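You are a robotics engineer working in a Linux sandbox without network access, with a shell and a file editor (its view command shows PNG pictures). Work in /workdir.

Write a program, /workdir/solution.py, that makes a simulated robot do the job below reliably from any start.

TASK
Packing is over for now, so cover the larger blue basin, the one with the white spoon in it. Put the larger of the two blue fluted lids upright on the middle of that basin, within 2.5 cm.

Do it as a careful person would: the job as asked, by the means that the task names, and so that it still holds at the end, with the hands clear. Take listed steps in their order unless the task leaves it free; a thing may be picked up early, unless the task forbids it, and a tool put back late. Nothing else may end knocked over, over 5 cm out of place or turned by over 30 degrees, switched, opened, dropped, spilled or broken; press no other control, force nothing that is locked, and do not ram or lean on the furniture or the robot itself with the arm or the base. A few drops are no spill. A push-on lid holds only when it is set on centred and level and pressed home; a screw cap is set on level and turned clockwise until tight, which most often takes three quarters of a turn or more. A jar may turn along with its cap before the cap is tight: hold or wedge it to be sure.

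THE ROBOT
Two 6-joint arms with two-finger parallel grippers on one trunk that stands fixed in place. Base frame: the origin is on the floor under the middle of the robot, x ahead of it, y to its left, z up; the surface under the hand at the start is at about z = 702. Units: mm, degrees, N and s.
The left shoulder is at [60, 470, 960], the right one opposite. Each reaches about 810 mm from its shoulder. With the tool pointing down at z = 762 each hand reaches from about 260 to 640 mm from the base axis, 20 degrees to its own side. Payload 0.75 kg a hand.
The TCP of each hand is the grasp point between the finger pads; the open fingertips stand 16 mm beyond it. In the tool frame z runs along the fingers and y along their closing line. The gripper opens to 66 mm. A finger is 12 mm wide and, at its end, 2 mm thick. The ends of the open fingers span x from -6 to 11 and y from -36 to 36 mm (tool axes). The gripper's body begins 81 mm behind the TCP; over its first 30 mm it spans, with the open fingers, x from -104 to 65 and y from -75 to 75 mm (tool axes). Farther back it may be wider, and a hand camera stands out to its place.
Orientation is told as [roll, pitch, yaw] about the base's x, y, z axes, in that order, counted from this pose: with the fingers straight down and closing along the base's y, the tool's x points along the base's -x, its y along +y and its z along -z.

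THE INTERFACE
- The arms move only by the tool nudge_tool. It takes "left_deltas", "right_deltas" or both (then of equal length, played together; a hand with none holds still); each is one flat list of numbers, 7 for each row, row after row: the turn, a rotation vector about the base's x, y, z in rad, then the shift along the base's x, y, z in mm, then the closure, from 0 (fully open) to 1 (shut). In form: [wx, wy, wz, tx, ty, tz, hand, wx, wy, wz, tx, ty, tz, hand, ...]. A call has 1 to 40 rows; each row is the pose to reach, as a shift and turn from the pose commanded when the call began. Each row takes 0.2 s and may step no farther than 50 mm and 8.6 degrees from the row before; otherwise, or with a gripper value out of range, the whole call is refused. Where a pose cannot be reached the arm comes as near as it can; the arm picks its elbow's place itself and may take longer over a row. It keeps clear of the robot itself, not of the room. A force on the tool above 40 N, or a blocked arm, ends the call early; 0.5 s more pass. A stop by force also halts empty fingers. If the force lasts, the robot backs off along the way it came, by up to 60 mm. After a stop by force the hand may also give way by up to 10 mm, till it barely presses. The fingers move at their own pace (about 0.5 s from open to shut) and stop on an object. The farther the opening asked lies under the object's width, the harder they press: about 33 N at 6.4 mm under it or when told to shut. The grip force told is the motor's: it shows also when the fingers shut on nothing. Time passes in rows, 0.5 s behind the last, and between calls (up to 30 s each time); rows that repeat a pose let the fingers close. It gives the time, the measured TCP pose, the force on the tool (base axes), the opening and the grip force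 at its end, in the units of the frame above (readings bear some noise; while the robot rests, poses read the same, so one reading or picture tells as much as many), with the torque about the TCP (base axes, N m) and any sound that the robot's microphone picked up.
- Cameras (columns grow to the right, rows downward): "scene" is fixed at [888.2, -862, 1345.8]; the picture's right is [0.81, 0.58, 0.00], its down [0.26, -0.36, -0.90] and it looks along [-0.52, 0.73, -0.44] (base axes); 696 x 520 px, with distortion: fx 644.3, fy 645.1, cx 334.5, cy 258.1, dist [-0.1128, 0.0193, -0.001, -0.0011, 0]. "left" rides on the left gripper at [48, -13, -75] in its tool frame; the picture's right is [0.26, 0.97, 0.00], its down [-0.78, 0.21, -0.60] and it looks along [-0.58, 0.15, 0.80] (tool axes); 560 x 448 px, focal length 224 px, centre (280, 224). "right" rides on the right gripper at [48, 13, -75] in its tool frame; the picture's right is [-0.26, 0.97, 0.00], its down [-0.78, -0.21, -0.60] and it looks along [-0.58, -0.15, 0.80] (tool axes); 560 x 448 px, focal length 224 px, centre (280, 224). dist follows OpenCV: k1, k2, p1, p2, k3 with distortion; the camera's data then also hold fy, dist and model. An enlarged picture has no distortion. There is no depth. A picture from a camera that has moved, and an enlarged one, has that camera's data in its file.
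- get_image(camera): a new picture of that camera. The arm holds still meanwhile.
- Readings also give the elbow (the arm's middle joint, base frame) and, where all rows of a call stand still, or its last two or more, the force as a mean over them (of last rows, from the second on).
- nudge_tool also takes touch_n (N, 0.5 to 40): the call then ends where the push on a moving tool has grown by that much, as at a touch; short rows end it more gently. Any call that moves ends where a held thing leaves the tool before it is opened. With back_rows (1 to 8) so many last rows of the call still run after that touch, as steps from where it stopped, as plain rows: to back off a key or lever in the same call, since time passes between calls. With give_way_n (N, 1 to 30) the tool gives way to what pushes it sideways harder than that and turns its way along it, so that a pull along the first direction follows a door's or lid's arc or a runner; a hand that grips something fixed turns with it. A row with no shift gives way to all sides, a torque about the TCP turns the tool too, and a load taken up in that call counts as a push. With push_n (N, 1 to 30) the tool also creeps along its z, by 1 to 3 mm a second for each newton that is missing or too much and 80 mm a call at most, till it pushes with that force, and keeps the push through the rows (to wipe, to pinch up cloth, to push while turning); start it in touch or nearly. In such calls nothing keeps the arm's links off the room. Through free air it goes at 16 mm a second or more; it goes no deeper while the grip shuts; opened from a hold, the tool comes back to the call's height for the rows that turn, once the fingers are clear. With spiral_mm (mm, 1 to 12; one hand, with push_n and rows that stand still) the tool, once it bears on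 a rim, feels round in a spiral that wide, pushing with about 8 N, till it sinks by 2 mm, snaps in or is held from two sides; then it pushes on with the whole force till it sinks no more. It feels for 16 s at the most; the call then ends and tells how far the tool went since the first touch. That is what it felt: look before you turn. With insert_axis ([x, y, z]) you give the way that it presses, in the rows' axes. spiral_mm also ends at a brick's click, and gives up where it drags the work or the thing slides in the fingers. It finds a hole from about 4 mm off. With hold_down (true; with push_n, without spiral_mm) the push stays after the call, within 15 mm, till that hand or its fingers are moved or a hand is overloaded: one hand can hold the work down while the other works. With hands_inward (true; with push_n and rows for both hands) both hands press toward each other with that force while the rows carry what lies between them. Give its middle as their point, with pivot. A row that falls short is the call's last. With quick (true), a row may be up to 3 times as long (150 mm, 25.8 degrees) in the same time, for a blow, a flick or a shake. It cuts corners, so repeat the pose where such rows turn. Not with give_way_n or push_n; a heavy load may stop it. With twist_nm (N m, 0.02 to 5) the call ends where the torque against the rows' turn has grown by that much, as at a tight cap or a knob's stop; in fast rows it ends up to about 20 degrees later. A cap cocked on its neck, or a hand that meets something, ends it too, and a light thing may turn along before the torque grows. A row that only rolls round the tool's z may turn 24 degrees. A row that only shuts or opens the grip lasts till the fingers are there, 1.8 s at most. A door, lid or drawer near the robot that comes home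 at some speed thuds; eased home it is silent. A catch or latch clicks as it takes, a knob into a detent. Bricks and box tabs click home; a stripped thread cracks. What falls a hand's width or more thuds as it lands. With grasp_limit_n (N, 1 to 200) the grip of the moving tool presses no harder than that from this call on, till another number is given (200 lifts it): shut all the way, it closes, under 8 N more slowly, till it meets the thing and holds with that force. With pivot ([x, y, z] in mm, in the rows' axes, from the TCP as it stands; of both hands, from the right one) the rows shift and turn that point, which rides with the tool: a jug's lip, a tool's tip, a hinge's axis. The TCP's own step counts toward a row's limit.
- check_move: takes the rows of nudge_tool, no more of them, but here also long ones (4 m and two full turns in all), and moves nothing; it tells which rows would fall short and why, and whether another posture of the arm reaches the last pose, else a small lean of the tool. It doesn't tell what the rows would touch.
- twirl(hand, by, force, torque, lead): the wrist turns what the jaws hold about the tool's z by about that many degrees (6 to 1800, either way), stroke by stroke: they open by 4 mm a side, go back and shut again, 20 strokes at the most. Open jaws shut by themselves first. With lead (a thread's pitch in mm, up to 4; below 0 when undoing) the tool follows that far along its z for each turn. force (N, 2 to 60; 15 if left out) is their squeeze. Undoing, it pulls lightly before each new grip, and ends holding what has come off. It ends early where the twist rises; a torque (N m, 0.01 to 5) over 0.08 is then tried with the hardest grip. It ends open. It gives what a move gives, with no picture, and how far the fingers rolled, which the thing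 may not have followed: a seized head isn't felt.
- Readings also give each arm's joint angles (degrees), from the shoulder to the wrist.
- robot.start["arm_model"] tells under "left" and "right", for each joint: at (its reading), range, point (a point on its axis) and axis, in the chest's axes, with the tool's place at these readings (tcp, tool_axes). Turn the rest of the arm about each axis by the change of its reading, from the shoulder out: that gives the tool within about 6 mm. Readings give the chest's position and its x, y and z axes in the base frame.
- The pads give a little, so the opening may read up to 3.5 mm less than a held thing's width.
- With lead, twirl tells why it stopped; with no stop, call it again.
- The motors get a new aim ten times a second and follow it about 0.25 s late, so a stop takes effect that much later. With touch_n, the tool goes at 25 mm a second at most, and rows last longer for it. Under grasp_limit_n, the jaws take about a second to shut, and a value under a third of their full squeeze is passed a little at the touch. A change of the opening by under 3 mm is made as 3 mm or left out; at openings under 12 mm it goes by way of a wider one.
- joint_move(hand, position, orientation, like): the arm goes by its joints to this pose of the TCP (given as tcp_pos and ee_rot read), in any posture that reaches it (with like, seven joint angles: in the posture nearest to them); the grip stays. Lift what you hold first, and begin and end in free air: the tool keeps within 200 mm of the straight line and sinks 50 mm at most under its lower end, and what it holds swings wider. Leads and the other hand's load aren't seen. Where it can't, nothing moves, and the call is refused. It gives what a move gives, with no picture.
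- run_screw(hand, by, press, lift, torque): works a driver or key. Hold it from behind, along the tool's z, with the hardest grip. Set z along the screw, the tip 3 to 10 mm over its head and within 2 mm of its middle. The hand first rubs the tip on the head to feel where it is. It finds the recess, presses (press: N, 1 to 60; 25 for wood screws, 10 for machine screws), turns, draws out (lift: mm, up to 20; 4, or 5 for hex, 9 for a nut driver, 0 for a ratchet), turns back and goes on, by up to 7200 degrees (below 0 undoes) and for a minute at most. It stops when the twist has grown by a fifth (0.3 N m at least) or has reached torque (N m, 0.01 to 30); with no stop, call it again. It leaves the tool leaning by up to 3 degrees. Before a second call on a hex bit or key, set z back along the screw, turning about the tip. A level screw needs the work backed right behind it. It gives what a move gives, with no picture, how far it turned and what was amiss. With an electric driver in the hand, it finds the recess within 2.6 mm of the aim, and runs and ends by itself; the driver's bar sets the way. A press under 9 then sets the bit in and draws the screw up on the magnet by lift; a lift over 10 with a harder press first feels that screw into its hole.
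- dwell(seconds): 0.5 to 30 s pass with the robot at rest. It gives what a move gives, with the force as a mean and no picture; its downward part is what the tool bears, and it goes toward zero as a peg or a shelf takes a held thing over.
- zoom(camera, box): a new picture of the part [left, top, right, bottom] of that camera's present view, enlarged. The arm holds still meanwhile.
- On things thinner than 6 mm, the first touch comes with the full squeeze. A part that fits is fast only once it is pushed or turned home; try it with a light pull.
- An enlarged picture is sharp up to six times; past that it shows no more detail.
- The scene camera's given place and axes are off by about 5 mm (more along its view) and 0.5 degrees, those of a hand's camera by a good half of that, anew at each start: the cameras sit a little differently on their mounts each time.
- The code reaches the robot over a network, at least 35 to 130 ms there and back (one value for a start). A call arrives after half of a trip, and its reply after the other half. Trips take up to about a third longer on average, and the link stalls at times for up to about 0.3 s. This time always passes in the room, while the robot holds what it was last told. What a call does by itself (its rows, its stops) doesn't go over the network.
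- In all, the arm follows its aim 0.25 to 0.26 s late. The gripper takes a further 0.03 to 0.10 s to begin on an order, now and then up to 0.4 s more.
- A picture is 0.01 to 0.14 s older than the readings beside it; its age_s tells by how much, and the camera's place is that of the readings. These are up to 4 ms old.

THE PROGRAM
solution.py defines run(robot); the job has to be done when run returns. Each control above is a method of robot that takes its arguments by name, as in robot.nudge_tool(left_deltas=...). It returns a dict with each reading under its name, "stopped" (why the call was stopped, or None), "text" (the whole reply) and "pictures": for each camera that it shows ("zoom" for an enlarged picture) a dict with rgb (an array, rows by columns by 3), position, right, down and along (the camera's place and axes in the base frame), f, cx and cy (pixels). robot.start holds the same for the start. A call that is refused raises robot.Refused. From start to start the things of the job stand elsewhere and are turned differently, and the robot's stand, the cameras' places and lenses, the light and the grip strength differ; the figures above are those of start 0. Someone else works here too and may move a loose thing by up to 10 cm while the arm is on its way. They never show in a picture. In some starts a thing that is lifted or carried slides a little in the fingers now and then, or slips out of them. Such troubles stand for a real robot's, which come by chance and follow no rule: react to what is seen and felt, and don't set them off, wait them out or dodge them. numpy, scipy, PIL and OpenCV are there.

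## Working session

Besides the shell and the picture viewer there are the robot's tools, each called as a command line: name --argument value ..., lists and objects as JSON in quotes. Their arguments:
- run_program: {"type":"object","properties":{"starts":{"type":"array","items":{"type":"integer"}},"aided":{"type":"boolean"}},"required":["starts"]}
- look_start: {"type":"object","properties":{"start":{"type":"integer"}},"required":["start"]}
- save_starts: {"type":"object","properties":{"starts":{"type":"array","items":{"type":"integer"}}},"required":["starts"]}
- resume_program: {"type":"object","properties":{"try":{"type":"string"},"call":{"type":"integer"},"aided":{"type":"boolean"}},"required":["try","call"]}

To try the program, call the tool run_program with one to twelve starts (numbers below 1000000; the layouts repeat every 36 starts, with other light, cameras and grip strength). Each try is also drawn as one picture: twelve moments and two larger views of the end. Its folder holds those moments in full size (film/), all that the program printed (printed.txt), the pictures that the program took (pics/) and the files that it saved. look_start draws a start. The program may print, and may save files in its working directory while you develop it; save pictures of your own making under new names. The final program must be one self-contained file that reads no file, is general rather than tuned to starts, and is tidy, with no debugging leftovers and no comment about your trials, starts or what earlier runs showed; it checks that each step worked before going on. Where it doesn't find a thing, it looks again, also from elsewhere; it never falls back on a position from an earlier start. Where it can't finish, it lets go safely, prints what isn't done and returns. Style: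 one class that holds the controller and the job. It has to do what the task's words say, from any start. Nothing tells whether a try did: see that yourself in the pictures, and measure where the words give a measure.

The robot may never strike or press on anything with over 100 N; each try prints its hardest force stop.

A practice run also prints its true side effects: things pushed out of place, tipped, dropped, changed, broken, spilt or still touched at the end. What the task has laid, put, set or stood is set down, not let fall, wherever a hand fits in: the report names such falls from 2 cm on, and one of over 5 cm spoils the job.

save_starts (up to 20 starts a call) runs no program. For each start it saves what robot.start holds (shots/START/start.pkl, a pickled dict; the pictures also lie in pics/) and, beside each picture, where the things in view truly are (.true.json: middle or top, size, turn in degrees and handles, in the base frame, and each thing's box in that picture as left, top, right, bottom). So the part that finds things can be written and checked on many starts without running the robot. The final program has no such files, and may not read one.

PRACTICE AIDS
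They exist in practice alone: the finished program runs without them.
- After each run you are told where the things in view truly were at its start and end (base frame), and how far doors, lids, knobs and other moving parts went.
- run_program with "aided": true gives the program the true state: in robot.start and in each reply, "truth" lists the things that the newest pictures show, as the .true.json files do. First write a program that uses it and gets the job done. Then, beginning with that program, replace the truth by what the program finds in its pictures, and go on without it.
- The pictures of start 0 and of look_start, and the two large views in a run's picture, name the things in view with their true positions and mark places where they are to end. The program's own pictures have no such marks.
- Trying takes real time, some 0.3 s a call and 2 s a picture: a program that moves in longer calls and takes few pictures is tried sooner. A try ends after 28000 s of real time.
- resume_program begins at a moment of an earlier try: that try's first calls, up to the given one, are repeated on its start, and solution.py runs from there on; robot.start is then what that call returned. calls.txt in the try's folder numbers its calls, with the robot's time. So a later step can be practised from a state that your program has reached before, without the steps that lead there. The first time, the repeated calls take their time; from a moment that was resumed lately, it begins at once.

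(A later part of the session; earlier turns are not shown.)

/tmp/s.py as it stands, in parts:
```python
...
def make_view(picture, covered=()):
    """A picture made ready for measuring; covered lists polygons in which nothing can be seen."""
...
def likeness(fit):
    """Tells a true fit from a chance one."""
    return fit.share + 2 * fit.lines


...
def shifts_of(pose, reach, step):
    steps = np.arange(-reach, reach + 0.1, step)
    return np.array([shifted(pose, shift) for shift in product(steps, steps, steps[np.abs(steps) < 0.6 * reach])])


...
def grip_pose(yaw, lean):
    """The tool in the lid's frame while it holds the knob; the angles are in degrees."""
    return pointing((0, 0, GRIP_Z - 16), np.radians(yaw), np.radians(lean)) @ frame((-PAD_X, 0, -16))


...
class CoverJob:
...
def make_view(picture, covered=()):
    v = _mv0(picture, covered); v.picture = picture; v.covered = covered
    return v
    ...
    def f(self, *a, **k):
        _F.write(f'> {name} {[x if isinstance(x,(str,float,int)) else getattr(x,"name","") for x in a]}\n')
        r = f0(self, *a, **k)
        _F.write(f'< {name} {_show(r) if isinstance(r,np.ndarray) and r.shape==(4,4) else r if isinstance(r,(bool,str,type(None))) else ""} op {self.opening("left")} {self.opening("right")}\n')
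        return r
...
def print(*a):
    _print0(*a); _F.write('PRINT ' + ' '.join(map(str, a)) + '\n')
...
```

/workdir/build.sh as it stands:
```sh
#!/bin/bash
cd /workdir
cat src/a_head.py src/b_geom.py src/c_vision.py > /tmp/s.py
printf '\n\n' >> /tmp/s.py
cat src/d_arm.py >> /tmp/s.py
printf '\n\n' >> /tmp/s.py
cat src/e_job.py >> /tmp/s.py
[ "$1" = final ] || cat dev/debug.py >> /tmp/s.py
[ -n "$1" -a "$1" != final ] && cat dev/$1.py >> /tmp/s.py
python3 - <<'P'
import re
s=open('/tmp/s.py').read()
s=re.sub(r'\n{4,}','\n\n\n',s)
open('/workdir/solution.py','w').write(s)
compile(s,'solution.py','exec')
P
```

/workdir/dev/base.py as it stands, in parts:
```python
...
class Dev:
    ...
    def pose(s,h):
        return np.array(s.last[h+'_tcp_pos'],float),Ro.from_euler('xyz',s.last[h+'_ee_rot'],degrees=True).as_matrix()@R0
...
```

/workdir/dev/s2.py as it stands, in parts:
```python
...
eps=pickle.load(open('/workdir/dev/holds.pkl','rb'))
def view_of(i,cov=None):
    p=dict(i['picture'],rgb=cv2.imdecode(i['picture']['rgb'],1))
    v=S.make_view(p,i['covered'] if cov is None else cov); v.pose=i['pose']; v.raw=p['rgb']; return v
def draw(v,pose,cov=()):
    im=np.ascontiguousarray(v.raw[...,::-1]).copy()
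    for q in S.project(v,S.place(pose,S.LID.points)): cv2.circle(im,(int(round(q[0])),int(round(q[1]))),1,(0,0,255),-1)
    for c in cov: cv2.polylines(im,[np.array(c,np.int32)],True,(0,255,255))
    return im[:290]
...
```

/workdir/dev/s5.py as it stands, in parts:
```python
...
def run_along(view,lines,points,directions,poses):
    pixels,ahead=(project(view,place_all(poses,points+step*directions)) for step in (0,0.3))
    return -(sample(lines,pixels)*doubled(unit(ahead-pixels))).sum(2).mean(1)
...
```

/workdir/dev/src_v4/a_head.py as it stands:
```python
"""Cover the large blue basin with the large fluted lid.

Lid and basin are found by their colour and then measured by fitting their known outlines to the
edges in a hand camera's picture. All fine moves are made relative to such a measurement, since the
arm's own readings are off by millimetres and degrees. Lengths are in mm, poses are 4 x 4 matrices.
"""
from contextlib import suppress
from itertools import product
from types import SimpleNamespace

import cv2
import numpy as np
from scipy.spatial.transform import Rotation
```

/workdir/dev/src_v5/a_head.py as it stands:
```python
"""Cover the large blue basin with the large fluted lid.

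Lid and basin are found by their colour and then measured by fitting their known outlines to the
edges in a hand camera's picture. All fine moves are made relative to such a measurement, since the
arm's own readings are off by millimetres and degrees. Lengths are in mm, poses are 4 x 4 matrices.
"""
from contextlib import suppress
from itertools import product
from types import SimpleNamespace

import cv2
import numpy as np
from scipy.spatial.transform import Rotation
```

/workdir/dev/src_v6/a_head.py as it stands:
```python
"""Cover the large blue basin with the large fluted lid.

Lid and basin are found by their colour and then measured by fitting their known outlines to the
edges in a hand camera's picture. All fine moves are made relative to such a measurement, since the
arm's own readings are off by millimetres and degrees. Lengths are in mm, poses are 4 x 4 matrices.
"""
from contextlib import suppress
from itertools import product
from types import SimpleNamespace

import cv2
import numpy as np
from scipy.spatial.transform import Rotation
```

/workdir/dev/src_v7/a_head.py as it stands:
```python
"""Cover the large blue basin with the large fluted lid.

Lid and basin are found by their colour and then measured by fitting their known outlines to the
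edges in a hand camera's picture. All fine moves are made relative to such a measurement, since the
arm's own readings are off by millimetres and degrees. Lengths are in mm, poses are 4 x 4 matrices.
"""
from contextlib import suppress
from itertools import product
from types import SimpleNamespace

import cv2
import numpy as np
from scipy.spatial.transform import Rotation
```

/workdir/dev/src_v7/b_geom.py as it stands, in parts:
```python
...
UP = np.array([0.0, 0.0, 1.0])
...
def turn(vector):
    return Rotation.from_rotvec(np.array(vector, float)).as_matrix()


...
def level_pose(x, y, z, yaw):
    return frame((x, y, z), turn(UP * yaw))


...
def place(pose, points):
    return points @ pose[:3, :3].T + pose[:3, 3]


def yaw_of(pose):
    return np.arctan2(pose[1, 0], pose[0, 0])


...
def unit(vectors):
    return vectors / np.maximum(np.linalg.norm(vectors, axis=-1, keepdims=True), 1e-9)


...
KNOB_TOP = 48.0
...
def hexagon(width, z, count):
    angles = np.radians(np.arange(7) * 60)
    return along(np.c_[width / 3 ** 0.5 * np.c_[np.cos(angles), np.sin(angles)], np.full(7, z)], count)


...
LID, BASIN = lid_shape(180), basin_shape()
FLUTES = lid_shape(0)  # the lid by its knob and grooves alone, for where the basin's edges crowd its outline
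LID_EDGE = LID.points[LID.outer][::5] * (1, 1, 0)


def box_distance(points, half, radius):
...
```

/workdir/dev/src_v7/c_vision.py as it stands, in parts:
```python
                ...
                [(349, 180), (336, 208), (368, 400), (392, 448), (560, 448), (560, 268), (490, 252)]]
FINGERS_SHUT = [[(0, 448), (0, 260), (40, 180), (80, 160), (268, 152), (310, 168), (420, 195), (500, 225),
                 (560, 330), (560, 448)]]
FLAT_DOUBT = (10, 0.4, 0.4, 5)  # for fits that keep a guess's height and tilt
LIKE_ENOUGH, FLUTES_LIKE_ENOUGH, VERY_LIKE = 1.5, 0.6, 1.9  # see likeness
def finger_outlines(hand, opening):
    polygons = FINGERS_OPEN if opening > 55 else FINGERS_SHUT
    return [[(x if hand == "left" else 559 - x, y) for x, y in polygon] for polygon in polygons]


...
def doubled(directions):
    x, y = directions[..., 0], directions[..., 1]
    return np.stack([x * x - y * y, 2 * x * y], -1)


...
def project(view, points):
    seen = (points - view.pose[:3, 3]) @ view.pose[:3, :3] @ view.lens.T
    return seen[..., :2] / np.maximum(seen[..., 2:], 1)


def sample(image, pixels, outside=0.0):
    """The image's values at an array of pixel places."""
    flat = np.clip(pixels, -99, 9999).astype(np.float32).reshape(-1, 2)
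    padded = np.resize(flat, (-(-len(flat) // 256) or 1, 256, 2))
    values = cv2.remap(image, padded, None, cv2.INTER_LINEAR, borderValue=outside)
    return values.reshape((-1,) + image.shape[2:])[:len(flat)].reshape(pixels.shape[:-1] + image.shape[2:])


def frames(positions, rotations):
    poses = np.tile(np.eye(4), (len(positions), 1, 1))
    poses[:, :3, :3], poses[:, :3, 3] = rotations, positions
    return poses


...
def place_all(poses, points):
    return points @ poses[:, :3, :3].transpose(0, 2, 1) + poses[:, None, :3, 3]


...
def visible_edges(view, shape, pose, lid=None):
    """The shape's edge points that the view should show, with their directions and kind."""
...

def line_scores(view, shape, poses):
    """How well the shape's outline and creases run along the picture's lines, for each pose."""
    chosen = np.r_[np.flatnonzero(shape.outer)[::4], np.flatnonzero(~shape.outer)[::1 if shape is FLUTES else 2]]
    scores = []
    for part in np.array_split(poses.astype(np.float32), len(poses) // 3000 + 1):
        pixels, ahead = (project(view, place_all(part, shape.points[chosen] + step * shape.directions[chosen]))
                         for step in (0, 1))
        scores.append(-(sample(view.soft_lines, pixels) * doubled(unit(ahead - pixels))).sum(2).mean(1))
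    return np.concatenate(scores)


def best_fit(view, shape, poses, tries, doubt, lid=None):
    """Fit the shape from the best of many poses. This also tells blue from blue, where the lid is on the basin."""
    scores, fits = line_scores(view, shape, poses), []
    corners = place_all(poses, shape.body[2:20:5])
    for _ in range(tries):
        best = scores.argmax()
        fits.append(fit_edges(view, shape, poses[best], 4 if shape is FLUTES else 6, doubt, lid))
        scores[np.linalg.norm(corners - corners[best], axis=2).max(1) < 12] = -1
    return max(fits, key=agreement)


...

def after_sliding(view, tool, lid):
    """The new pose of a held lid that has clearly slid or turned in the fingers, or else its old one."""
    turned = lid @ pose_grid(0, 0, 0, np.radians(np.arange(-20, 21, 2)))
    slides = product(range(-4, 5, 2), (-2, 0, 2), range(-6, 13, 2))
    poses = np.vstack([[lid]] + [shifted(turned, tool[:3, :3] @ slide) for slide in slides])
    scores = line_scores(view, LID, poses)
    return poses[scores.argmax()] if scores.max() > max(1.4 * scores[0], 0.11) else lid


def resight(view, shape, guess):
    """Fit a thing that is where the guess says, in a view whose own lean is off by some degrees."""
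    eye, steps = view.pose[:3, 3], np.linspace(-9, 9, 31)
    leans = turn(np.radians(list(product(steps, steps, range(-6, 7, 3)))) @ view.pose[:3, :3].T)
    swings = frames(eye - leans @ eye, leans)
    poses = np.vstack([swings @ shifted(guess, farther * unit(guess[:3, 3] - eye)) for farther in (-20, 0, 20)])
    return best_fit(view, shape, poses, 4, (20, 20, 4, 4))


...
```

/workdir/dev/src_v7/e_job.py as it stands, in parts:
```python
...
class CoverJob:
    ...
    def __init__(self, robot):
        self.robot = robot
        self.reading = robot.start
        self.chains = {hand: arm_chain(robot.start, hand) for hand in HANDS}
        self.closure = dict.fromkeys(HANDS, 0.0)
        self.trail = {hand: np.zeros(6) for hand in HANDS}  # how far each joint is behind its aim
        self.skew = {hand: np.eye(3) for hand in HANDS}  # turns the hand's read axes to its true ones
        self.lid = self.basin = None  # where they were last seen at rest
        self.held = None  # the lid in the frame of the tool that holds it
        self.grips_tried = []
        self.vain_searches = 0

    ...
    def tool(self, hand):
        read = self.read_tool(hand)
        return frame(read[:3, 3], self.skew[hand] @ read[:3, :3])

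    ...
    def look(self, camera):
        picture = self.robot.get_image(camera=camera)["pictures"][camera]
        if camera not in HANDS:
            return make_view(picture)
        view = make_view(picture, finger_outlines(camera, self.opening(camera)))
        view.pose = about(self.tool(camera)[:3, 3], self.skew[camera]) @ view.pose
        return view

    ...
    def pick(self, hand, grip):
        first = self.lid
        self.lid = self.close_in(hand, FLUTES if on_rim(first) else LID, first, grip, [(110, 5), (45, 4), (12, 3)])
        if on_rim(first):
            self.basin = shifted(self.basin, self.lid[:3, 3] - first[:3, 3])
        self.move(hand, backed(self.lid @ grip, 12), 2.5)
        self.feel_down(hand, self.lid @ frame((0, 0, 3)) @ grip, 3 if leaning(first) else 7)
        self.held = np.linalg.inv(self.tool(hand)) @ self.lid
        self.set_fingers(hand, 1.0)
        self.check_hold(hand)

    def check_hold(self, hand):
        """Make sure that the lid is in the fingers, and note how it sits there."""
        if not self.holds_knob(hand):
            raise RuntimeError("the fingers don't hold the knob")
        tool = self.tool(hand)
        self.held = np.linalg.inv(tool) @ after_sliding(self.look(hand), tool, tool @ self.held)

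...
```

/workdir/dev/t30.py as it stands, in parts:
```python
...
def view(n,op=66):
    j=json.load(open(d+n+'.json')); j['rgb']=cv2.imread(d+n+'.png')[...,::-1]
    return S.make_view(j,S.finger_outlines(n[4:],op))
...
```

```bash
cd /workdir && python3 - <<'P'
import re
c=open('src/c_vision.py').read()
old=c[c.index('FINGERS_SHUT = '):c.index('FLAT_DOUBT =')]
c=c.replace(old,'''FINGERS_SHUT = [[(0, 195), (80, 182), (160, 180), (250, 158), (258, 165), (250, 200), (170, 448), (0, 448)],
                [(324, 168), (314, 170), (314, 300), (340, 448), (560, 448), (560, 330), (500, 262), (405, 240)]]
''')
old=c[c.index('def line_scores('):c.index('def best_fit(')]
c=c.replace(old,'''def run_along(view, lines, points, directions, poses):
    """How well a thing's edges run along the lines, for each of its poses."""
    scores = []
    for part in np.array_split(poses.astype(np.float32), len(poses) // 3000 + 1):
        pixels, ahead = (project(view, place_all(part, points + step * directions)) for step in (0, 1))
        scores.append(-(sample(lines, pixels) * doubled(unit(ahead - pixels))).sum(2).mean(1))
    return np.concatenate(scores)


def line_scores(view, shape, poses):
    """How well the shape's outline and creases run along the plastic's lines, for each pose."""
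    chosen = np.r_[np.flatnonzero(shape.outer)[::4], np.flatnonzero(~shape.outer)[::1 if shape is FLUTES else 2]]
    return run_along(view, view.soft_lines, shape.points[chosen], shape.directions[chosen], poses)


''')
old=c[c.index('def after_sliding('):c.index('def resight(')]
c=c.replace(old,'''def after_sliding(view, tool, gripped):
    """The pose of a held lid, which may have slid and turned a little since it was gripped.

    The marks on its knob tell the slide, its edges the turn. A tilt between the pads is allowed for but not
    told, since it goes by itself as the lid is set down.
    """
    points, directions, _ = visible_edges(view, LID, gripped)
    edges = place(np.linalg.inv(gripped), points), directions @ gripped[:3, :3]
    sharp_lines = cv2.GaussianBlur(view.lines, (0, 0), 0.8)
    slides = np.array(list(product(range(-4, 5), range(-4, 5), range(-12, 1))))
    knob_scores = run_along(view, sharp_lines, *KNOB_MARKS, gripped @ frames(slides, np.eye(3)))
    knob_scores = 0.5 * knob_scores + 0.008 * slides[:, 2]
    swings = np.array(list(product(range(-14, 15, 2), repeat=2)))
    axes = turn(np.radians(swings) @ np.array([UP, tool[:3, 1] @ gripped[:3, :3]]))
    options = []
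    for index in np.argsort(-knob_scores)[:20]:
        poses = gripped @ frames(slides[index] + KNOB_TOP * (UP - axes[:, :, 2]), axes)
        scores = run_along(view, view.soft_lines, *edges, poses) - 0.004 * np.abs(swings).sum(1)
        options.append((knob_scores[index] + scores.max(), *slides[index], np.radians(swings[scores.argmax(), 0])))
    return gripped @ level_pose(*max(options)[1:])


''')
open('src/c_vision.py','w').write(c)
g=open('src/b_geom.py').read()
g=g.replace('''LID_EDGE = LID.points[LID.outer][::5] * (1, 1, 0)
''','''LID_EDGE = LID.points[LID.outer][::5] * (1, 1, 0)
KNOB_MARKS = [np.vstack(column) for column in zip(hexagon(19, KNOB_TOP, 24), hexagon(6.5, KNOB_TOP, 12))]
''')
open('src/b_geom.py','w').write(g)
j=open('src/e_job.py').read()
j=j.replace('''        self.held = None  # the lid in the frame of the tool that holds it
''','''        self.held = self.gripped = None  # the lid in the frame of the tool that holds it, now and at first
''')
j=j.replace('''        self.held = np.linalg.inv(self.tool(hand)) @ self.lid
''','''        self.held = self.gripped = np.linalg.inv(self.tool(hand)) @ self.lid
''')
j=j.replace('after_sliding(self.look(hand), tool, tool @ self.held)','after_sliding(self.look(hand), tool, tool @ self.gripped)')
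open('src/e_job.py','w').write(j)
P
./build.sh final && cp solution.py dev/cand_v8.py && cp dev/final_v7.py solution.py && diff dev/final_v7.py dev/cand_v8.py | grep -c '^[<>]'
cat > dev/s8.py <<'P'
import pickle,sys,time,json,numpy as np,cv2
sys.path.insert(0,'/workdir/dev')
import s2, cand_v8 as N
from s2 import eps,view_of,draw
E=[];
for k,e in enumerate(eps):
    it=e['items']; g=np.linalg.inv(it[0]['tool'])@it[0]['before']; line=[]
    for j,i in enumerate(it):
        v=view_of(i,N.finger_outlines(e['hand'],24)); T=i['tool']; t0=time.time()
        p=N.after_sliding(v,T,T@g); dt=time.time()-t0
        d=np.linalg.inv(T@g)@p
        tz=i['truth']['centre'][2]-T[2,3]-(it[0]['truth']['centre'][2]-it[0]['tool'][2,3])
        line.append('%.0f,%.0f,%.0f(%.0f) y%.0f'%(*d[:3,3],tz,np.degrees(N.yaw_of(d))))
        if k not in(18,19): E.append((d[2,3]-tz,(i['after'][2,3]-T[2,3])-(it[0]['before'][2,3]-it[0]['tool'][2,3])-tz))
    print(k,e['hand'][0],'%.0f'%np.degrees(np.arccos(-it[0]['tool'][2,2])),' | '.join(line[:6]).replace('-0','0'),flush=True)
print(dt,'height error new/old, percentiles 0 5 50 95 100\n',np.percentile(E,[0,5,50,95,100],axis=0).T.round(1))
P
python3 dev/s8.py
```

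```text
54
0 r 7 -1,1,-3(0) y0 | -1,1,-3(0) y0 | -1,1,-1(2) y0 | -1,1,-2(-3) y0 | -1,1,-1(-2) y0
1 l 0 -2,0,-2(0) y0 | -2,0,-1(0) y0 | -2,0,-1(0) y0 | -2,0,-2(0) y0 | -2,0,-2(1) y0
2 r 15 -2,1,-2(0) y0 | -3,1,-1(0) y0 | -2,1,-2(-1) y0 | -2,1,-2(0) y0 | -3,0,0(1) y0 | -2,1,-1(2) y0
3 l 0 1,0,-2(0) y0 | 1,0,-1(0) y0 | 1,0,-1(0) y0 | 1,1,-1(0) y0 | 2,-2,-4(1) y0
4 l 0 3,-1,-2(0) y0 | 3,-2,-2(0) y0 | 3,-1,-2(0) y0 | 3,-1,-2(1) y0 | 3,-1,-2(0) y0
5 r 8 -2,4,-2(0) y0 | -2,4,-2(0) y0 | -1,4,-2(0) y0 | -2,4,0(2) y0 | -2,4,0(2) y0
6 l 0 3,2,-1(0) y0 | 3,2,-1(0) y0 | 3,2,-1(0) y0 | 1,1,0(0) y-4 | 2,3,0(0) y-6 | 1,3,-1(-1) y-6
7 l 1 2,2,-1(0) y0 | 2,2,-1(1) y0 | 2,1,-2(0) y0 | 3,1,-2(1) y0 | 2,1,-3(0) y0 | 2,1,-3(0) y0
8 l 1 1,-1,-1(0) y0 | 0,0,0(1) y0 | 1,-1,-1(1) y0 | 1,-1,0(0) y0 | 1,-1,-1(1) y0 | 1,-1,-1(1) y0
9 r 8 -2,4,0(0) y0 | -3,4,0(0) y0 | -3,4,0(0) y0 | -3,4,0(-1) y2 | -2,4,0(0) y2 | -3,4,0(0) y0
10 l 0 1,2,-1(0) y0 | 2,2,-1(1) y0 | 2,2,-1(1) y0 | 2,1,-2(0) y0 | 2,2,0(1) y0
11 r 8 -2,4,-3(0) y0 | -3,3,-3(0) y0 | -4,3,-1(0) y0 | -4,3,-1(1) y0 | -2,3,-3(0) y0 | -4,1,0(1) y0
12 r 35 2,1,0(0) y0 | 2,1,0(1) y0 | 3,1,0(0) y0 | 2,0,0(-1) y2 | 2,1,0(0) y2
13 l 35 0,-2,0(0) y0 | 1,-1,0(0) y0 | 1,-2,-1(2) y0 | 0,-1,-4(-3) y-4 | 1,-2,-5(-4) y-4 | 0,-1,-4(-3) y-4
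14 l 35 -1,-1,-1(0) y0 | -1,-1,-1(0) y0 | -1,-1,-1(0) y0 | -1,0,0(0) y0 | 0,-1,-1(-1) y0
15 r 42 2,3,0(0) y-2 | 3,4,0(0) y-2 | 3,4,0(1) y-2 | 3,4,0(-2) y-2 | 2,3,0(-2) y-2
16 l 35 2,-3,0(0) y0 | 2,-3,0(0) y0 | 2,-3,0(-2) y0 | 3,-4,0(-3) y0 | 3,-4,0(-3) y0
17 r 36 4,0,0(0) y0 | 4,0,0(-1) y0 | 4,1,0(0) y-2 | 4,0,0(0) y0 | 3,-1,0(0) y0
18 l 35 0,-2,0(0) y0 | 0,-2,0(0) y0 | 1,-3,-1(-1) y0 | 2,-4,0(-11) y0 | 2,-4,0(-11) y0
19 l 42 0,-2,-1(0) y0 | -1,-1,0(-2) y0 | 0,-3,-1(-9) y0 | -1,-1,0(-8) y0 | -1,-1,0(-11) y0 | -1,-1,0(-11) y0
20 r 22 2,2,0(0) y0 | 3,3,0(0) y0 | 3,4,-1(0) y0
21 r 22 -1,3,0(0) y0 | 0,3,-1(0) y0 | 0,4,-1(0) y0 | -1,3,0(0) y0 | -1,3,0(1) y0
22 r 22 2,2,-1(0) y0
23 l 0 -1,-1,0(0) y0 | 1,-2,-3(0) y0
24 l 0 0,-1,0(0) y0 | -1,-1,-1(0) y0 | 0,0,0(0) y0 | 0,-1,0(0) y0 | 0,-1,-1(0) y0
25 r 7 0,0,0(0) y0 | 1,0,0(1) y0 | 1,0,0(0) y0 | 1,0,0(0) y0 | 1,0,0(0) y0
26 l 0 1,-1,-1(0) y0 | 1,0,-1(0) y0 | 2,0,-1(0) y0 | 2,-1,-1(1) y0 | 2,-1,-1(1) y0
27 r 23 0,-1,-1(0) y0 | 1,0,-3(0) y0 | 1,0,-3(0) y0 | 0,0,-2(2) y0 | 0,-1,-2(2) y0
28 l 1 0,-2,-1(0) y0 | 1,-3,0(0) y0
29 l 0 -1,-1,-1(0) y0 | -1,-1,0(1) y0 | -1,-1,0(1) y0 | -1,-2,-1(0) y0 | -1,-3,-2(0) y0
30 r 15 1,3,-1(0) y0 | 1,3,-5(-4) y-6 | 0,2,-4(-5) y-6 | 0,2,-4(-5) y-6 | 1,3,-5(-5) y-6
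31 l 1 0,-1,-1(0) y0 | -1,-2,0(0) y0 | 0,-2,-1(0) y0 | 0,-1,-1(-1) y0 | 0,-1,-1(0) y0
32 r 26 2,2,-1(0) y0 | 1,2,-1(0) y0 | 2,3,-2(0) y0 | 2,2,-2(2) y0 | 1,2,-1(2) y0
33 l 1 0,-1,0(0) y0 | -1,-1,-2(-1) y0 | 0,-2,-1(0) y0 | 0,-2,-1(-1) y0 | -1,-1,-1(-1) y0
34 r 22 2,1,-1(0) y0 | 3,1,-2(0) y0
35 r 26 3,1,-1(0) y0 | 2,0,0(0) y0 | 3,1,-1(0) y0 | 3,1,-1(2) y0 | 3,0,-1(2) y0
36 l 0 -2,-3,-4(0) y0 | -3,-2,-2(1) y0 | -3,-2,-2(0) y0 | -3,-3,-3(0) y0 | -2,-2,-3(0) y0
37 r 15 1,4,-1(0) y0 | 1,4,-2(0) y0 | 1,4,-1(-1) y0 | 1,4,-2(-1) y0 | 1,4,-2(-1) y0
38 r 15 4,1,-2(0) y0 | 4,1,-3(-1) y0 | 3,0,-5(-4) y-2 | 2,-2,-3(-4) y0 | 3,-1,-5(-8) y-4 | 3,-1,-6(-8) y-4
39 r 14 0,-1,-4(0) y0 | 0,-1,-4(0) y0 | 0,-1,-4(1) y0 | -1,-2,-7(-8) y-4 | 0,-2,-8(-8) y-4 | 0,-1,-9(-8) y-4
40 l 1 -2,-1,-2(0) y0 | -1,-1,-2(0) y0 | -1,-2,-3(0) y0 | -1,-1,-2(1) y0 | -1,-1,-1(0) y0
41 r 26 3,-1,-1(0) y0 | 3,-1,-1(1) y0 | 3,-1,-1(0) y0 | 3,-1,-1(2) y0 | 4,0,-2(2) y0 | 3,-1,-1(2) y2
42 r 29 4,-2,0(0) y0 | 4,-2,0(0) y0 | 4,-2,0(-1) y0 | 4,-2,0(2) y0 | 4,-3,0(2) y0
43 l 21 0,-3,-1(0) y0 | -2,-1,0(0) y0 | -2,-1,0(0) y0 | -1,-2,0(0) y0 | -2,0,0(0) y0
44 l 0 -2,-3,-1(0) y0 | -2,-3,-1(0) y0 | -2,-3,0(0) y0 | -2,-3,-1(1) y0 | -2,-2,-1(1) y0
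45 r 26 2,2,-1(0) y0 | 2,2,-1(0) y0
46 r 26 3,2,-2(0) y0 | 3,2,-2(1) y0 | 3,3,-2(0) y0 | 3,2,-1(3) y0 | 3,2,-2(2) y0
47 l 0 -2,0,0(0) y0 | -2,-1,-1(1) y0 | -1,-1,-1(0) y0 | -1,-1,-1(0) y0 | -1,-1,-1(0) y0
48 r 15 -1,2,-1(0) y0 | -1,3,-1(0) y0 | -1,3,-1(0) y0 | -1,2,-1(1) y0 | -1,3,-1(1) y0
49 l 22 4,-4,-2(0) y0 | 2,-3,0(-1) y0 | 3,-3,-1(-2) y0 | 3,-3,-1(-2) y0 | 3,-3,-1(-1) y0 | 2,-3,0(-2) y0
50 l 8 -4,-1,-1(0) y0 | -4,-1,-1(1) y0 | -4,-1,-1(0) y0 | -4,-1,-1(1) y0 | -4,-1,-1(2) y0
51 r 22 3,2,-2(0) y0 | 3,2,-2(0) y0 | 3,2,-2(0) y0 | 2,2,-1(0) y0 | 2,1,-1(-1) y0
52 l 1 -2,-2,0(0) y0 | -2,-2,0(-1) y0 | -1,-4,0(0) y0 | -1,-3,-1(0) y0 | -1,-3,-1(1) y0
53 r 22 1,0,-2(0) y0 | 1,0,-2(0) y0 | 2,2,-4(0) y0 | 0,0,-1(2) y0 | 0,0,-1(2) y0 | 0,1,-2(3) y0
54 l 21 3,-2,0(0) y0 | 4,-1,0(1) y0 | 3,-1,0(2) y0 | 4,-1,0(1) y0 | 3,-1,0(1) y0 | 4,-1,0(2) y0
55 l 21 4,-2,-2(0) y0 | 1,0,0(0) y0 | 3,0,-3(-4) y0 | 3,-1,-4(-4) y0 | 3,-1,-5(-3) y0 | 3,-1,-5(-3) y0
56 r 7 -1,3,-3(0) y0 | -1,3,-3(0) y0 | -3,2,-10(-9) y0 | -3,2,-10(-9) y0 | -2,3,-10(-10) y0 | -2,3,-10(-10) y0
0.2586214542388916 height error new/old, percentiles 0 5 50 95 100
 [[-4.9 -3.5 -1.   0.9  3.2]
 [-8.7 -5.8 -0.9  1.1  2.9]]
```

```bash
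cd /workdir && cat > dev/s9.py <<'P'
import pickle,sys,time,json,numpy as np,cv2
sys.path.insert(0,'/workdir/dev')
import cand_v8 as N, final_v7 as O
from s2 import eps,draw
from scipy.spatial.transform import Rotation
np.set_printoptions(precision=1,suppress=True)
d='runs/032_start995072/pics/'
i0=eps[-1]['items'][0]; cam=np.linalg.inv(i0['tool'])@i0['pose']
def load(n,M):
    j=json.load(open(d+n+'_right.json')); j['rgb']=cv2.imread(d+n+'_right.png')[...,::-1].copy()
    v=M.make_view(j,M.finger_outlines('right',24)); v.raw=j['rgb']; return v,v.pose@np.linalg.inv(cam)
v,T=load('134',N)
best=None
for lean in (7,14,21,28):
    g=T@np.linalg.inv(N.grip_pose(60,lean))
    f=N.best_fit(v,N.LID,N.shifts_of(g,8,1.5),4,(4,4,3,3)); print(lean,f.share,f.lines)
    if best is None or N.likeness(f)>N.likeness(best): best=f
g=np.linalg.inv(T)@best.pose; held=g; ims=[]
for n in ['134','137','140','142','144','147','151']:
    v,T=load(n,N); p=N.after_sliding(v,T,T@g); e=np.linalg.inv(T@g)@p
    vo,_=load(n,O); held=np.linalg.inv(T)@O.after_sliding(vo,T,T@held); o=np.linalg.inv(g)@held
    print(n,'new',e[:3,3],round(np.degrees(N.yaw_of(e))),'old',o[:3,3],round(np.degrees(N.yaw_of(o))))
    if n in('134','142','151'): ims.append(np.vstack([draw(v,p),draw(v,T@held)]))
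cv2.imwrite('/tmp/s9.png',np.hstack(ims))
P
python3 dev/s9.py
```

```text
7 0.6129032258064516 0.3551759117994252
14 0.8846153846153846 0.3538621306943853
21 0.9230769230769231 0.5032853286780303
28 0.7419354838709677 0.2988815009274703
134 new [ 4.  0. -4.] 0 old [ 0.  0. -0.] 0
137 new [ 4.  0. -4.] 0 old [-0.  0. -0.] 0
140 new [ 4.  0. -4.] 0 old [-0.  0. -0.] 0
142 new [ 2. -3. -2.] 8 old [ 1.2 -2.  -2.6] 8
144 new [ 2. -2. -3.] 8 old [ 1.2 -2.  -2.6] 8
147 new [ 2. -3. -3.] 10 old [  7.    4.1 -12.3] 10
151 new [ 2. -3. -3.] 10 old [  7.    4.1 -12.3] 10
```

View /tmp/s9.png

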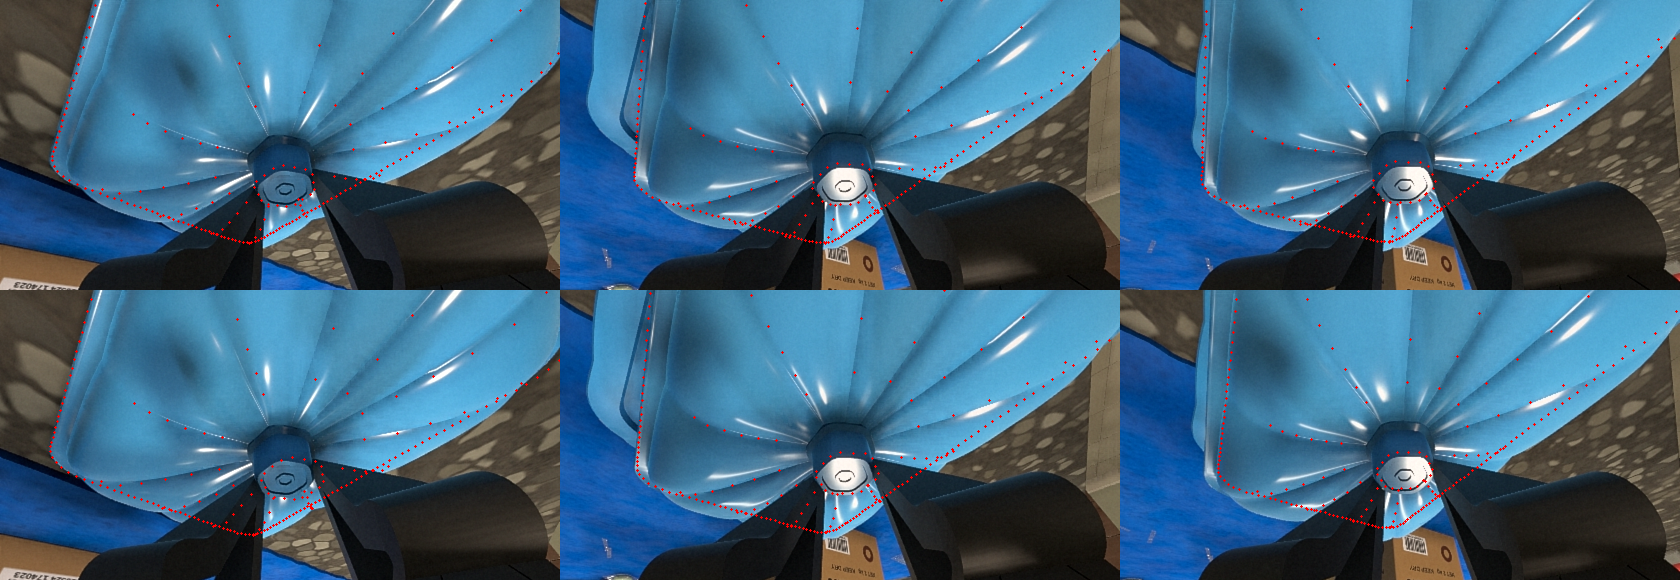

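```bash
cd /workdir && ./build.sh final && cmp solution.py dev/cand_v8.py && cp solution.py dev/final_v8.py && rm -rf dev/src_v8 && cp -r src dev/src_v8; grep -c -E '_LOG|truth|open\(|pickle' solution.py; awk 'length>120' solution.py; wc -l solution.py
```

```text
0
1186 solution.py
```

run_program --starts '[996122,996125,996128,996131,996134,996137,996140,996143,996146,996149,996152,996155]'

```text
start 996122: the program ran to its end; ended at 217 s after 113 calls; force stops 0; side effects: none; picture: runs/034_start996122/film.png
truly, at the start (base frame, mm): large fluted lid middle [315.0, 283.0, 726.0], turned -90.0 degrees; large serving basin middle [337.0, -120.0, 743.0], turned -90.0 degrees; icing crumb middle [273.0, -70.0, 708.0], turned -92.0 degrees; icing crumb middle [289.0, -70.0, 708.0], turned -93.0 degrees; serving spoon middle [310.0, -129.0, 747.0], turned 39.0 degrees; icing crumb middle [268.0, -81.0, 707.0], turned -92.0 degrees; broken biscuit middle [285.0, -88.0, 709.0], turned -92.0 degrees; icing crumb middle [267.0, -91.0, 707.0], turned -92.0 degrees; icing crumb middle [282.0, -115.0, 707.0], turned -92.0 degrees; ring biscuit middle [414.0, -87.0, 712.0], turned -92.0 degrees; ring biscuit middle [413.0, -126.0, 711.0], turned -92.0 degrees; crumpled film bag middle [633.0, 267.0, 710.0], its own corners [[592.0, 213.0, 710.0], [661.0, 206.0, 711.0], [673.0, 316.0, 709.0], [603.0, 323.0, 709.0]], 100% lying open; taped biscuit carton middle [706.0, -39.0, 822.0], turned -88.0 degrees
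truly, at the end (base frame, mm): large fluted lid middle [336.0, -122.0, 807.0], turned -90.0 degrees; large serving basin middle [337.0, -120.0, 743.0], turned -90.0 degrees; serving spoon middle [311.0, -128.0, 747.0], turned 39.0 degrees; taped biscuit carton middle [706.0, -39.0, 822.0], turned -88.0 degrees; four-ring packet middle [553.0, 627.0, 714.0], turned -97.0 degrees
Starting afresh, since the lid is no longer where it was.
Done: the large lid lies on the middle of the large basin.

start 996125: the program ran to its end; ended at 265 s after 144 calls; force stops 0; side effects: none; picture: runs/034_start996125/film.png
truly, at the start (base frame, mm): large fluted lid middle [306.0, 196.0, 726.0], turned -90.0 degrees; large serving basin middle [390.0, -163.0, 743.0], turned -90.0 degrees; serving spoon middle [363.0, -172.0, 747.0], turned 39.0 degrees; broken biscuit middle [338.0, -131.0, 709.0], turned -92.0 degrees; icing crumb middle [326.0, -113.0, 708.0], turned -92.0 degrees; icing crumb middle [342.0, -113.0, 708.0], turned -93.0 degrees; icing crumb middle [321.0, -124.0, 707.0], turned -92.0 degrees; icing crumb middle [320.0, -134.0, 707.0], turned -92.0 degrees; icing crumb middle [335.0, -158.0, 707.0], turned -92.0 degrees; crumpled film bag middle [633.0, 318.0, 710.0], its own corners [[592.0, 263.0, 710.0], [661.0, 256.0, 711.0], [673.0, 366.0, 709.0], [603.0, 373.0, 709.0]], 100% lying open; ring biscuit middle [467.0, -130.0, 712.0], turned -92.0 degrees; ring biscuit middle [466.0, -169.0, 711.0], turned -92.0 degrees; taped biscuit carton middle [706.0, 11.0, 822.0], turned -88.0 degrees
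truly, at the end (base frame, mm): large fluted lid middle [388.0, -165.0, 807.0], turned -90.0 degrees; large serving basin middle [390.0, -163.0, 743.0], turned -90.0 degrees; serving spoon middle [364.0, -172.0, 747.0], turned 39.0 degrees; taped biscuit carton middle [706.0, 11.0, 822.0], turned -88.0 degrees
Starting afresh, since the lid is no longer where it was.
Starting afresh, since the left arm was stopped: stopped in row 5 (left hand): the held thing left the tool; the commanded pose is now the measured one.
Done: the large lid lies on the middle of the large basin.

start 996128: the program ran to its end; ended at 94 s after 50 calls; force stops 0; side effects: none; picture: runs/034_start996128/film.png
truly, at the start (base frame, mm): large fluted lid middle [344.0, 390.0, 726.0], turned -90.0 degrees; large serving basin middle [390.0, 54.0, 743.0], turned -90.0 degrees; serving spoon middle [363.0, 45.0, 747.0], turned 39.0 degrees; icing crumb middle [335.0, 59.0, 707.0], turned -92.0 degrees; icing crumb middle [320.0, 83.0, 707.0], turned -92.0 degrees; broken biscuit middle [338.0, 86.0, 709.0], turned -92.0 degrees; icing crumb middle [321.0, 93.0, 707.0], turned -92.0 degrees; icing crumb middle [326.0, 104.0, 708.0], turned -92.0 degrees; icing crumb middle [342.0, 104.0, 708.0], turned -93.0 degrees; ring biscuit middle [466.0, 48.0, 711.0], turned -92.0 degrees; ring biscuit middle [467.0, 87.0, 712.0], turned -92.0 degrees; four-ring packet middle [553.0, 627.0, 714.0], turned -97.0 degrees; crumpled film bag middle [633.0, 267.0, 710.0], its own corners [[592.0, 213.0, 710.0], [661.0, 206.0, 711.0], [673.0, 316.0, 709.0], [603.0, 323.0, 709.0]], 100% lying open; full carrier bag middle [497.0, 725.0, 731.0], turned -102.0 degrees; rubber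 scrap middle [735.0, 467.0, 709.0], turned -90.0 degrees; small fluted lid middle [680.0, 653.0, 730.0], turned -93.0 degrees
truly, at the end (base frame, mm): large fluted lid middle [392.0, 55.0, 807.0], turned -91.0 degrees; large serving basin middle [390.0, 54.0, 743.0], turned -90.0 degrees; serving spoon middle [364.0, 46.0, 747.0], turned 39.0 degrees; taped biscuit carton middle [706.0, -39.0, 822.0], turned -88.0 degrees; crumpled film bag middle [633.0, 267.0, 710.0], its own corners [[592.0, 213.0, 710.0], [661.0, 206.0, 711.0], [673.0, 316.0, 709.0], [603.0, 323.0, 709.0]], 100% lying open
Done: the large lid lies on the middle of the large basin.

start 996131: the program ran to its end; ended at 94 s after 55 calls; force stops 0; side effects: none; picture: runs/034_start996131/film.png
truly, at the start (base frame, mm): large fluted lid middle [305.0, -81.0, 726.0], turned -90.0 degrees; large serving basin middle [390.0, -321.0, 743.0], turned -90.0 degrees; serving spoon middle [363.0, -330.0, 747.0], turned 39.0 degrees; icing crumb middle [335.0, -316.0, 707.0], turned -92.0 degrees; icing crumb middle [320.0, -292.0, 707.0], turned -92.0 degrees; broken biscuit middle [338.0, -289.0, 709.0], turned -92.0 degrees; icing crumb middle [321.0, -282.0, 707.0], turned -92.0 degrees; icing crumb middle [326.0, -271.0, 708.0], turned -92.0 degrees; icing crumb middle [342.0, -271.0, 708.0], turned -93.0 degrees; ring biscuit middle [466.0, -327.0, 711.0], turned -92.0 degrees; ring biscuit middle [467.0, -288.0, 712.0], turned -92.0 degrees; taped biscuit carton middle [706.0, -89.0, 822.0], turned -88.0 degrees
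truly, at the end (base frame, mm): large fluted lid middle [387.0, -320.0, 807.0], turned -89.0 degrees; large serving basin middle [390.0, -321.0, 743.0], turned -90.0 degrees; serving spoon middle [363.0, -330.0, 747.0], turned 39.0 degrees; four-ring packet middle [553.0, 577.0, 714.0], turned -97.0 degrees; full carrier bag middle [497.0, 675.0, 731.0], turned -102.0 degrees; taped biscuit carton middle [706.0, -89.0, 822.0], turned -88.0 degrees
Done: the large lid lies on the middle of the large basin.

start 996134: the program ran to its end; ended at 92 s after 55 calls; force stops 0; side effects: none; picture: runs/034_start996134/film.png
truly, at the start (base frame, mm): large fluted lid middle [363.0, 284.0, 726.0], turned -90.0 degrees; large serving basin middle [390.0, 79.0, 743.0], turned -90.0 degrees; serving spoon middle [363.0, 70.0, 747.0], turned 39.0 degrees; icing crumb middle [335.0, 84.0, 707.0], turned -92.0 degrees; broken biscuit middle [338.0, 111.0, 709.0], turned -92.0 degrees; icing crumb middle [326.0, 129.0, 708.0], turned -92.0 degrees; four-ring packet middle [553.0, 627.0, 714.0], turned -97.0 degrees; ring biscuit middle [466.0, 73.0, 711.0], turned -92.0 degrees; full carrier bag middle [497.0, 725.0, 731.0], turned -102.0 degrees; crumpled film bag middle [633.0, 267.0, 710.0], its own corners [[592.0, 213.0, 710.0], [661.0, 206.0, 711.0], [673.0, 316.0, 709.0], [603.0, 323.0, 709.0]], 100% lying open
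truly, at the end (base frame, mm): large fluted lid middle [392.0, 80.0, 807.0], turned -91.0 degrees; large serving basin middle [390.0, 79.0, 743.0], turned -90.0 degrees; serving spoon middle [363.0, 70.0, 747.0], turned 39.0 degrees; taped biscuit carton middle [706.0, -39.0, 822.0], turned -88.0 degrees; crumpled film bag middle [633.0, 267.0, 710.0], its own corners [[592.0, 213.0, 710.0], [661.0, 206.0, 711.0], [673.0, 316.0, 709.0], [603.0, 323.0, 709.0]], 100% lying open
Done: the large lid lies on the middle of the large basin.

start 996137: the program ran to its end; ended at 215 s after 106 calls; force stops 0; side effects: none; picture: runs/034_start996137/film.png
truly, at the start (base frame, mm): large fluted lid middle [364.0, 285.0, 726.0], turned -90.0 degrees; large serving basin middle [390.0, 19.0, 743.0], turned -90.0 degrees; serving spoon middle [363.0, 10.0, 747.0], turned 39.0 degrees; icing crumb middle [335.0, 24.0, 707.0], turned -92.0 degrees; icing crumb middle [320.0, 48.0, 707.0], turned -92.0 degrees; broken biscuit middle [338.0, 51.0, 709.0], turned -92.0 degrees; icing crumb middle [321.0, 58.0, 707.0], turned -92.0 degrees; icing crumb middle [326.0, 69.0, 708.0], turned -92.0 degrees; icing crumb middle [342.0, 69.0, 708.0], turned -93.0 degrees; ring biscuit middle [466.0, 13.0, 711.0], turned -92.0 degrees; ring biscuit middle [467.0, 52.0, 712.0], turned -92.0 degrees; crumpled film bag middle [633.0, 267.0, 710.0], its own corners [[592.0, 213.0, 710.0], [661.0, 206.0, 711.0], [673.0, 316.0, 709.0], [603.0, 323.0, 709.0]], 100% lying open; four-ring packet middle [553.0, 627.0, 714.0], turned -97.0 degrees; rubber scrap middle [735.0, 467.0, 709.0], turned -90.0 degrees; full carrier bag middle [497.0, 725.0, 731.0],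 turned -102.0 degrees; taped biscuit carton middle [706.0, -39.0, 822.0], turned -88.0 degrees
truly, at the end (base frame, mm): large fluted lid middle [394.0, 26.0, 809.0], turned -93.0 degrees; large serving basin middle [390.0, 19.0, 743.0], turned -90.0 degrees; serving spoon middle [363.0, 10.0, 747.0], turned 39.0 degrees; taped biscuit carton middle [706.0, -39.0, 822.0], turned -88.0 degrees; crumpled film bag middle [633.0, 267.0, 710.0], its own corners [[592.0, 213.0, 710.0], [661.0, 206.0, 711.0], [673.0, 316.0, 709.0], [603.0, 323.0, 709.0]], 100% lying open; ring biscuit middle [337.0, -776.0, 727.0], turned -140.0 degrees
Starting afresh, since the left arm was stopped: stopped in row 13 (left hand): the held thing left the tool; the commanded pose is now the measured one.
Starting afresh, since the left arm was stopped: stopped in row 4 (left hand): the held thing left the tool; the commanded pose is now the measured one.
Done: the large lid lies on the middle of the large basin.

start 996140: the program ran to its end; ended at 150 s after 80 calls; force stops 0; side effects: none; picture: runs/034_start996140/film.png
truly, at the start (base frame, mm): large fluted lid middle [427.0, -81.0, 726.0], turned -90.0 degrees; large serving basin middle [440.0, -305.0, 743.0], turned -90.0 degrees; serving spoon middle [413.0, -314.0, 747.0], turned 39.0 degrees; icing crumb middle [385.0, -300.0, 707.0], turned -92.0 degrees; icing crumb middle [371.0, -266.0, 707.0], turned -92.0 degrees; broken biscuit middle [388.0, -273.0, 709.0], turned -92.0 degrees; icing crumb middle [376.0, -255.0, 708.0], turned -92.0 degrees; icing crumb middle [392.0, -255.0, 708.0], turned -93.0 degrees; ring biscuit middle [516.0, -311.0, 711.0], turned -92.0 degrees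; ring biscuit middle [517.0, -272.0, 712.0], turned -92.0 degrees
truly, at the end (base frame, mm): large fluted lid middle [438.0, -306.0, 807.0], turned -91.0 degrees; large serving basin middle [440.0, -305.0, 743.0], turned -90.0 degrees; serving spoon middle [414.0, -314.0, 747.0], turned 39.0 degrees
Starting afresh, since the lid is no longer where it was.
Done: the large lid lies on the middle of the large basin.

start 996143: the program ran to its end; ended at 106 s after 62 calls; force stops 0; side effects: none; picture: runs/034_start996143/film.png
truly, at the start (base frame, mm): large fluted lid middle [389.0, 73.0, 726.0], turned -90.0 degrees; large serving basin middle [440.0, -179.0, 743.0], turned -90.0 degrees; serving spoon middle [413.0, -188.0, 747.0], turned 39.0 degrees; ring biscuit middle [516.0, -185.0, 711.0], turned -92.0 degrees; icing crumb middle [385.0, -174.0, 707.0], turned -92.0 degrees; ring biscuit middle [517.0, -146.0, 712.0], turned -92.0 degrees; broken biscuit middle [388.0, -147.0, 709.0], turned -92.0 degrees; icing crumb middle [370.0, -150.0, 707.0], turned -92.0 degrees; icing crumb middle [392.0, -129.0, 708.0], turned -93.0 degrees; icing crumb middle [371.0, -140.0, 707.0], turned -92.0 degrees; icing crumb middle [376.0, -129.0, 708.0], turned -92.0 degrees; taped biscuit carton middle [756.0, 11.0, 822.0], turned -88.0 degrees
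truly, at the end (base frame, mm): large fluted lid middle [438.0, -179.0, 807.0], turned -91.0 degrees; large serving basin middle [439.0, -179.0, 743.0], turned -90.0 degrees; serving spoon middle [413.0, -187.0, 747.0], turned 39.0 degrees; taped biscuit carton middle [756.0, 11.0, 822.0], turned -88.0 degrees
Done: the large lid lies on the middle of the large basin.

start 996146: the program ran to its end; ended at 249 s after 118 calls; force stops 0; side effects: none; picture: runs/034_start996146/film.png
truly, at the start (base frame, mm): large fluted lid middle [370.0, 234.0, 726.0], turned -90.0 degrees; large serving basin middle [440.0, -89.0, 743.0], turned -90.0 degrees; icing crumb middle [376.0, -39.0, 708.0], turned -92.0 degrees; broken biscuit middle [388.0, -57.0, 709.0], turned -92.0 degrees; icing crumb middle [385.0, -84.0, 707.0], turned -92.0 degrees; serving spoon middle [413.0, -98.0, 747.0], turned 39.0 degrees; ring biscuit middle [517.0, -56.0, 712.0], turned -92.0 degrees; ring biscuit middle [516.0, -95.0, 711.0], turned -92.0 degrees; crumpled film bag middle [683.0, 267.0, 710.0], its own corners [[642.0, 213.0, 710.0], [711.0, 206.0, 711.0], [723.0, 316.0, 709.0], [653.0, 323.0, 709.0]], 100% lying open
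truly, at the end (base frame, mm): large fluted lid middle [443.0, -88.0, 810.0], turned -89.0 degrees; large serving basin middle [440.0, -89.0, 743.0], turned -90.0 degrees; serving spoon middle [414.0, -97.0, 747.0], turned 39.0 degrees; taped biscuit carton middle [756.0, -39.0, 822.0], turned -88.0 degrees
Starting afresh, since the left arm was stopped: stopped in row 5 (left hand): the held thing left the tool; the commanded pose is now the measured one.
Starting afresh, since the left arm was stopped: stopped in row 4 (left hand): the held thing left the tool; the commanded pose is now the measured one.
Done: the large lid lies on the middle of the large basin.

start 996149: the program ran to its end; ended at 158 s after 75 calls; force stops 0; side effects: none; picture: runs/034_start996149/film.png
truly, at the start (base frame, mm): large fluted lid middle [366.0, 276.0, 726.0], turned -90.0 degrees; large serving basin middle [390.0, -59.0, 743.0], turned -90.0 degrees; serving spoon middle [363.0, -68.0, 747.0], turned 39.0 degrees; icing crumb middle [320.0, -30.0, 707.0], turned -92.0 degrees; icing crumb middle [321.0, -20.0, 707.0], turned -92.0 degrees; icing crumb middle [335.0, -54.0, 707.0], turned -92.0 degrees; broken biscuit middle [338.0, -27.0, 709.0], turned -92.0 degrees; icing crumb middle [326.0, -9.0, 708.0], turned -92.0 degrees; icing crumb middle [342.0, -9.0, 708.0], turned -93.0 degrees; ring biscuit middle [466.0, -65.0, 711.0], turned -92.0 degrees; ring biscuit middle [467.0, -26.0, 712.0], turned -92.0 degrees; crumpled film bag middle [633.0, 267.0, 710.0], its own corners [[592.0, 213.0, 710.0], [661.0, 206.0, 711.0], [673.0, 316.0, 709.0], [603.0, 323.0, 709.0]], 100% lying open; four-ring packet middle [553.0, 627.0, 714.0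], turned -97.0 degrees; taped biscuit carton middle [706.0, -39.0, 822.0], turned -88.0 degrees
truly, at the end (base frame, mm): large fluted lid middle [392.0, -60.0, 806.0], turned -90.0 degrees; large serving basin middle [390.0, -59.0, 743.0], turned -90.0 degrees; taped biscuit carton middle [706.0, -39.0, 822.0], turned -88.0 degrees; four-ring packet middle [553.0, 627.0, 714.0], turned -97.0 degrees
Starting afresh, since the lid is no longer where it was.
Done: the large lid lies on the middle of the large basin.

start 996152: the program ran to its end; ended at 96 s after 54 calls; force stops 0; side effects: none; picture: runs/034_start996152/film.png
truly, at the start (base frame, mm): large fluted lid middle [366.0, -43.0, 726.0], turned -90.0 degrees; large serving basin middle [440.0, -265.0, 743.0], turned -90.0 degrees; serving spoon middle [413.0, -274.0, 747.0], turned 39.0 degrees; icing crumb middle [385.0, -260.0, 707.0], turned -92.0 degrees; icing crumb middle [370.0, -236.0, 707.0], turned -92.0 degrees; broken biscuit middle [388.0, -233.0, 709.0], turned -92.0 degrees; icing crumb middle [371.0, -226.0, 707.0], turned -92.0 degrees; icing crumb middle [376.0, -215.0, 708.0], turned -92.0 degrees; icing crumb middle [392.0, -215.0, 708.0], turned -93.0 degrees; ring biscuit middle [516.0, -271.0, 711.0], turned -92.0 degrees; taped biscuit carton middle [756.0, 11.0, 822.0], turned -88.0 degrees; ring biscuit middle [387.0, -726.0, 727.0], turned -140.0 degrees; ring biscuit middle [414.0, -733.0, 719.0], turned 21.0 degrees
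truly, at the end (base frame, mm): large fluted lid middle [438.0, -264.0, 807.0], turned -90.0 degrees; large serving basin middle [440.0, -265.0, 743.0], turned -90.0 degrees; serving spoon middle [414.0, -273.0, 747.0], turned 39.0 degrees
Done: the large lid lies on the middle of the large basin.

start 996155: the program ran to its end; ended at 181 s after 102 calls; force stops 0; side effects: none; picture: runs/034_start996155/film.png
truly, at the start (base frame, mm): large fluted lid middle [390.0, 229.0, 726.0], turned -90.0 degrees; large serving basin middle [440.0, -177.0, 743.0], turned -90.0 degrees; serving spoon middle [413.0, -186.0, 747.0], turned 39.0 degrees; icing crumb middle [392.0, -127.0, 708.0], turned -93.0 degrees; icing crumb middle [376.0, -127.0, 708.0], turned -92.0 degrees; broken biscuit middle [388.0, -145.0, 709.0], turned -92.0 degrees; icing crumb middle [371.0, -138.0, 707.0], turned -92.0 degrees; icing crumb middle [370.0, -148.0, 707.0], turned -92.0 degrees; icing crumb middle [385.0, -172.0, 707.0], turned -92.0 degrees; ring biscuit middle [517.0, -144.0, 712.0], turned -92.0 degrees; ring biscuit middle [516.0, -183.0, 711.0], turned -92.0 degrees; taped biscuit carton middle [756.0, 11.0, 822.0], turned -88.0 degrees; crumpled film bag middle [683.0, 317.0, 710.0], its own corners [[642.0, 263.0, 710.0], [711.0, 256.0, 711.0], [723.0, 366.0, 709.0], [653.0, 373.0, 709.0]], 100% lying open
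truly, at the end (base frame, mm): large fluted lid middle [438.0, -178.0, 807.0], turned -91.0 degrees; large serving basin middle [440.0, -177.0, 743.0], turned -90.0 degrees; serving spoon middle [414.0, -186.0, 747.0], turned 39.0 degrees; taped biscuit carton middle [756.0, 11.0, 822.0], turned -88.0 degrees
Done: the large lid lies on the middle of the large basin.
```

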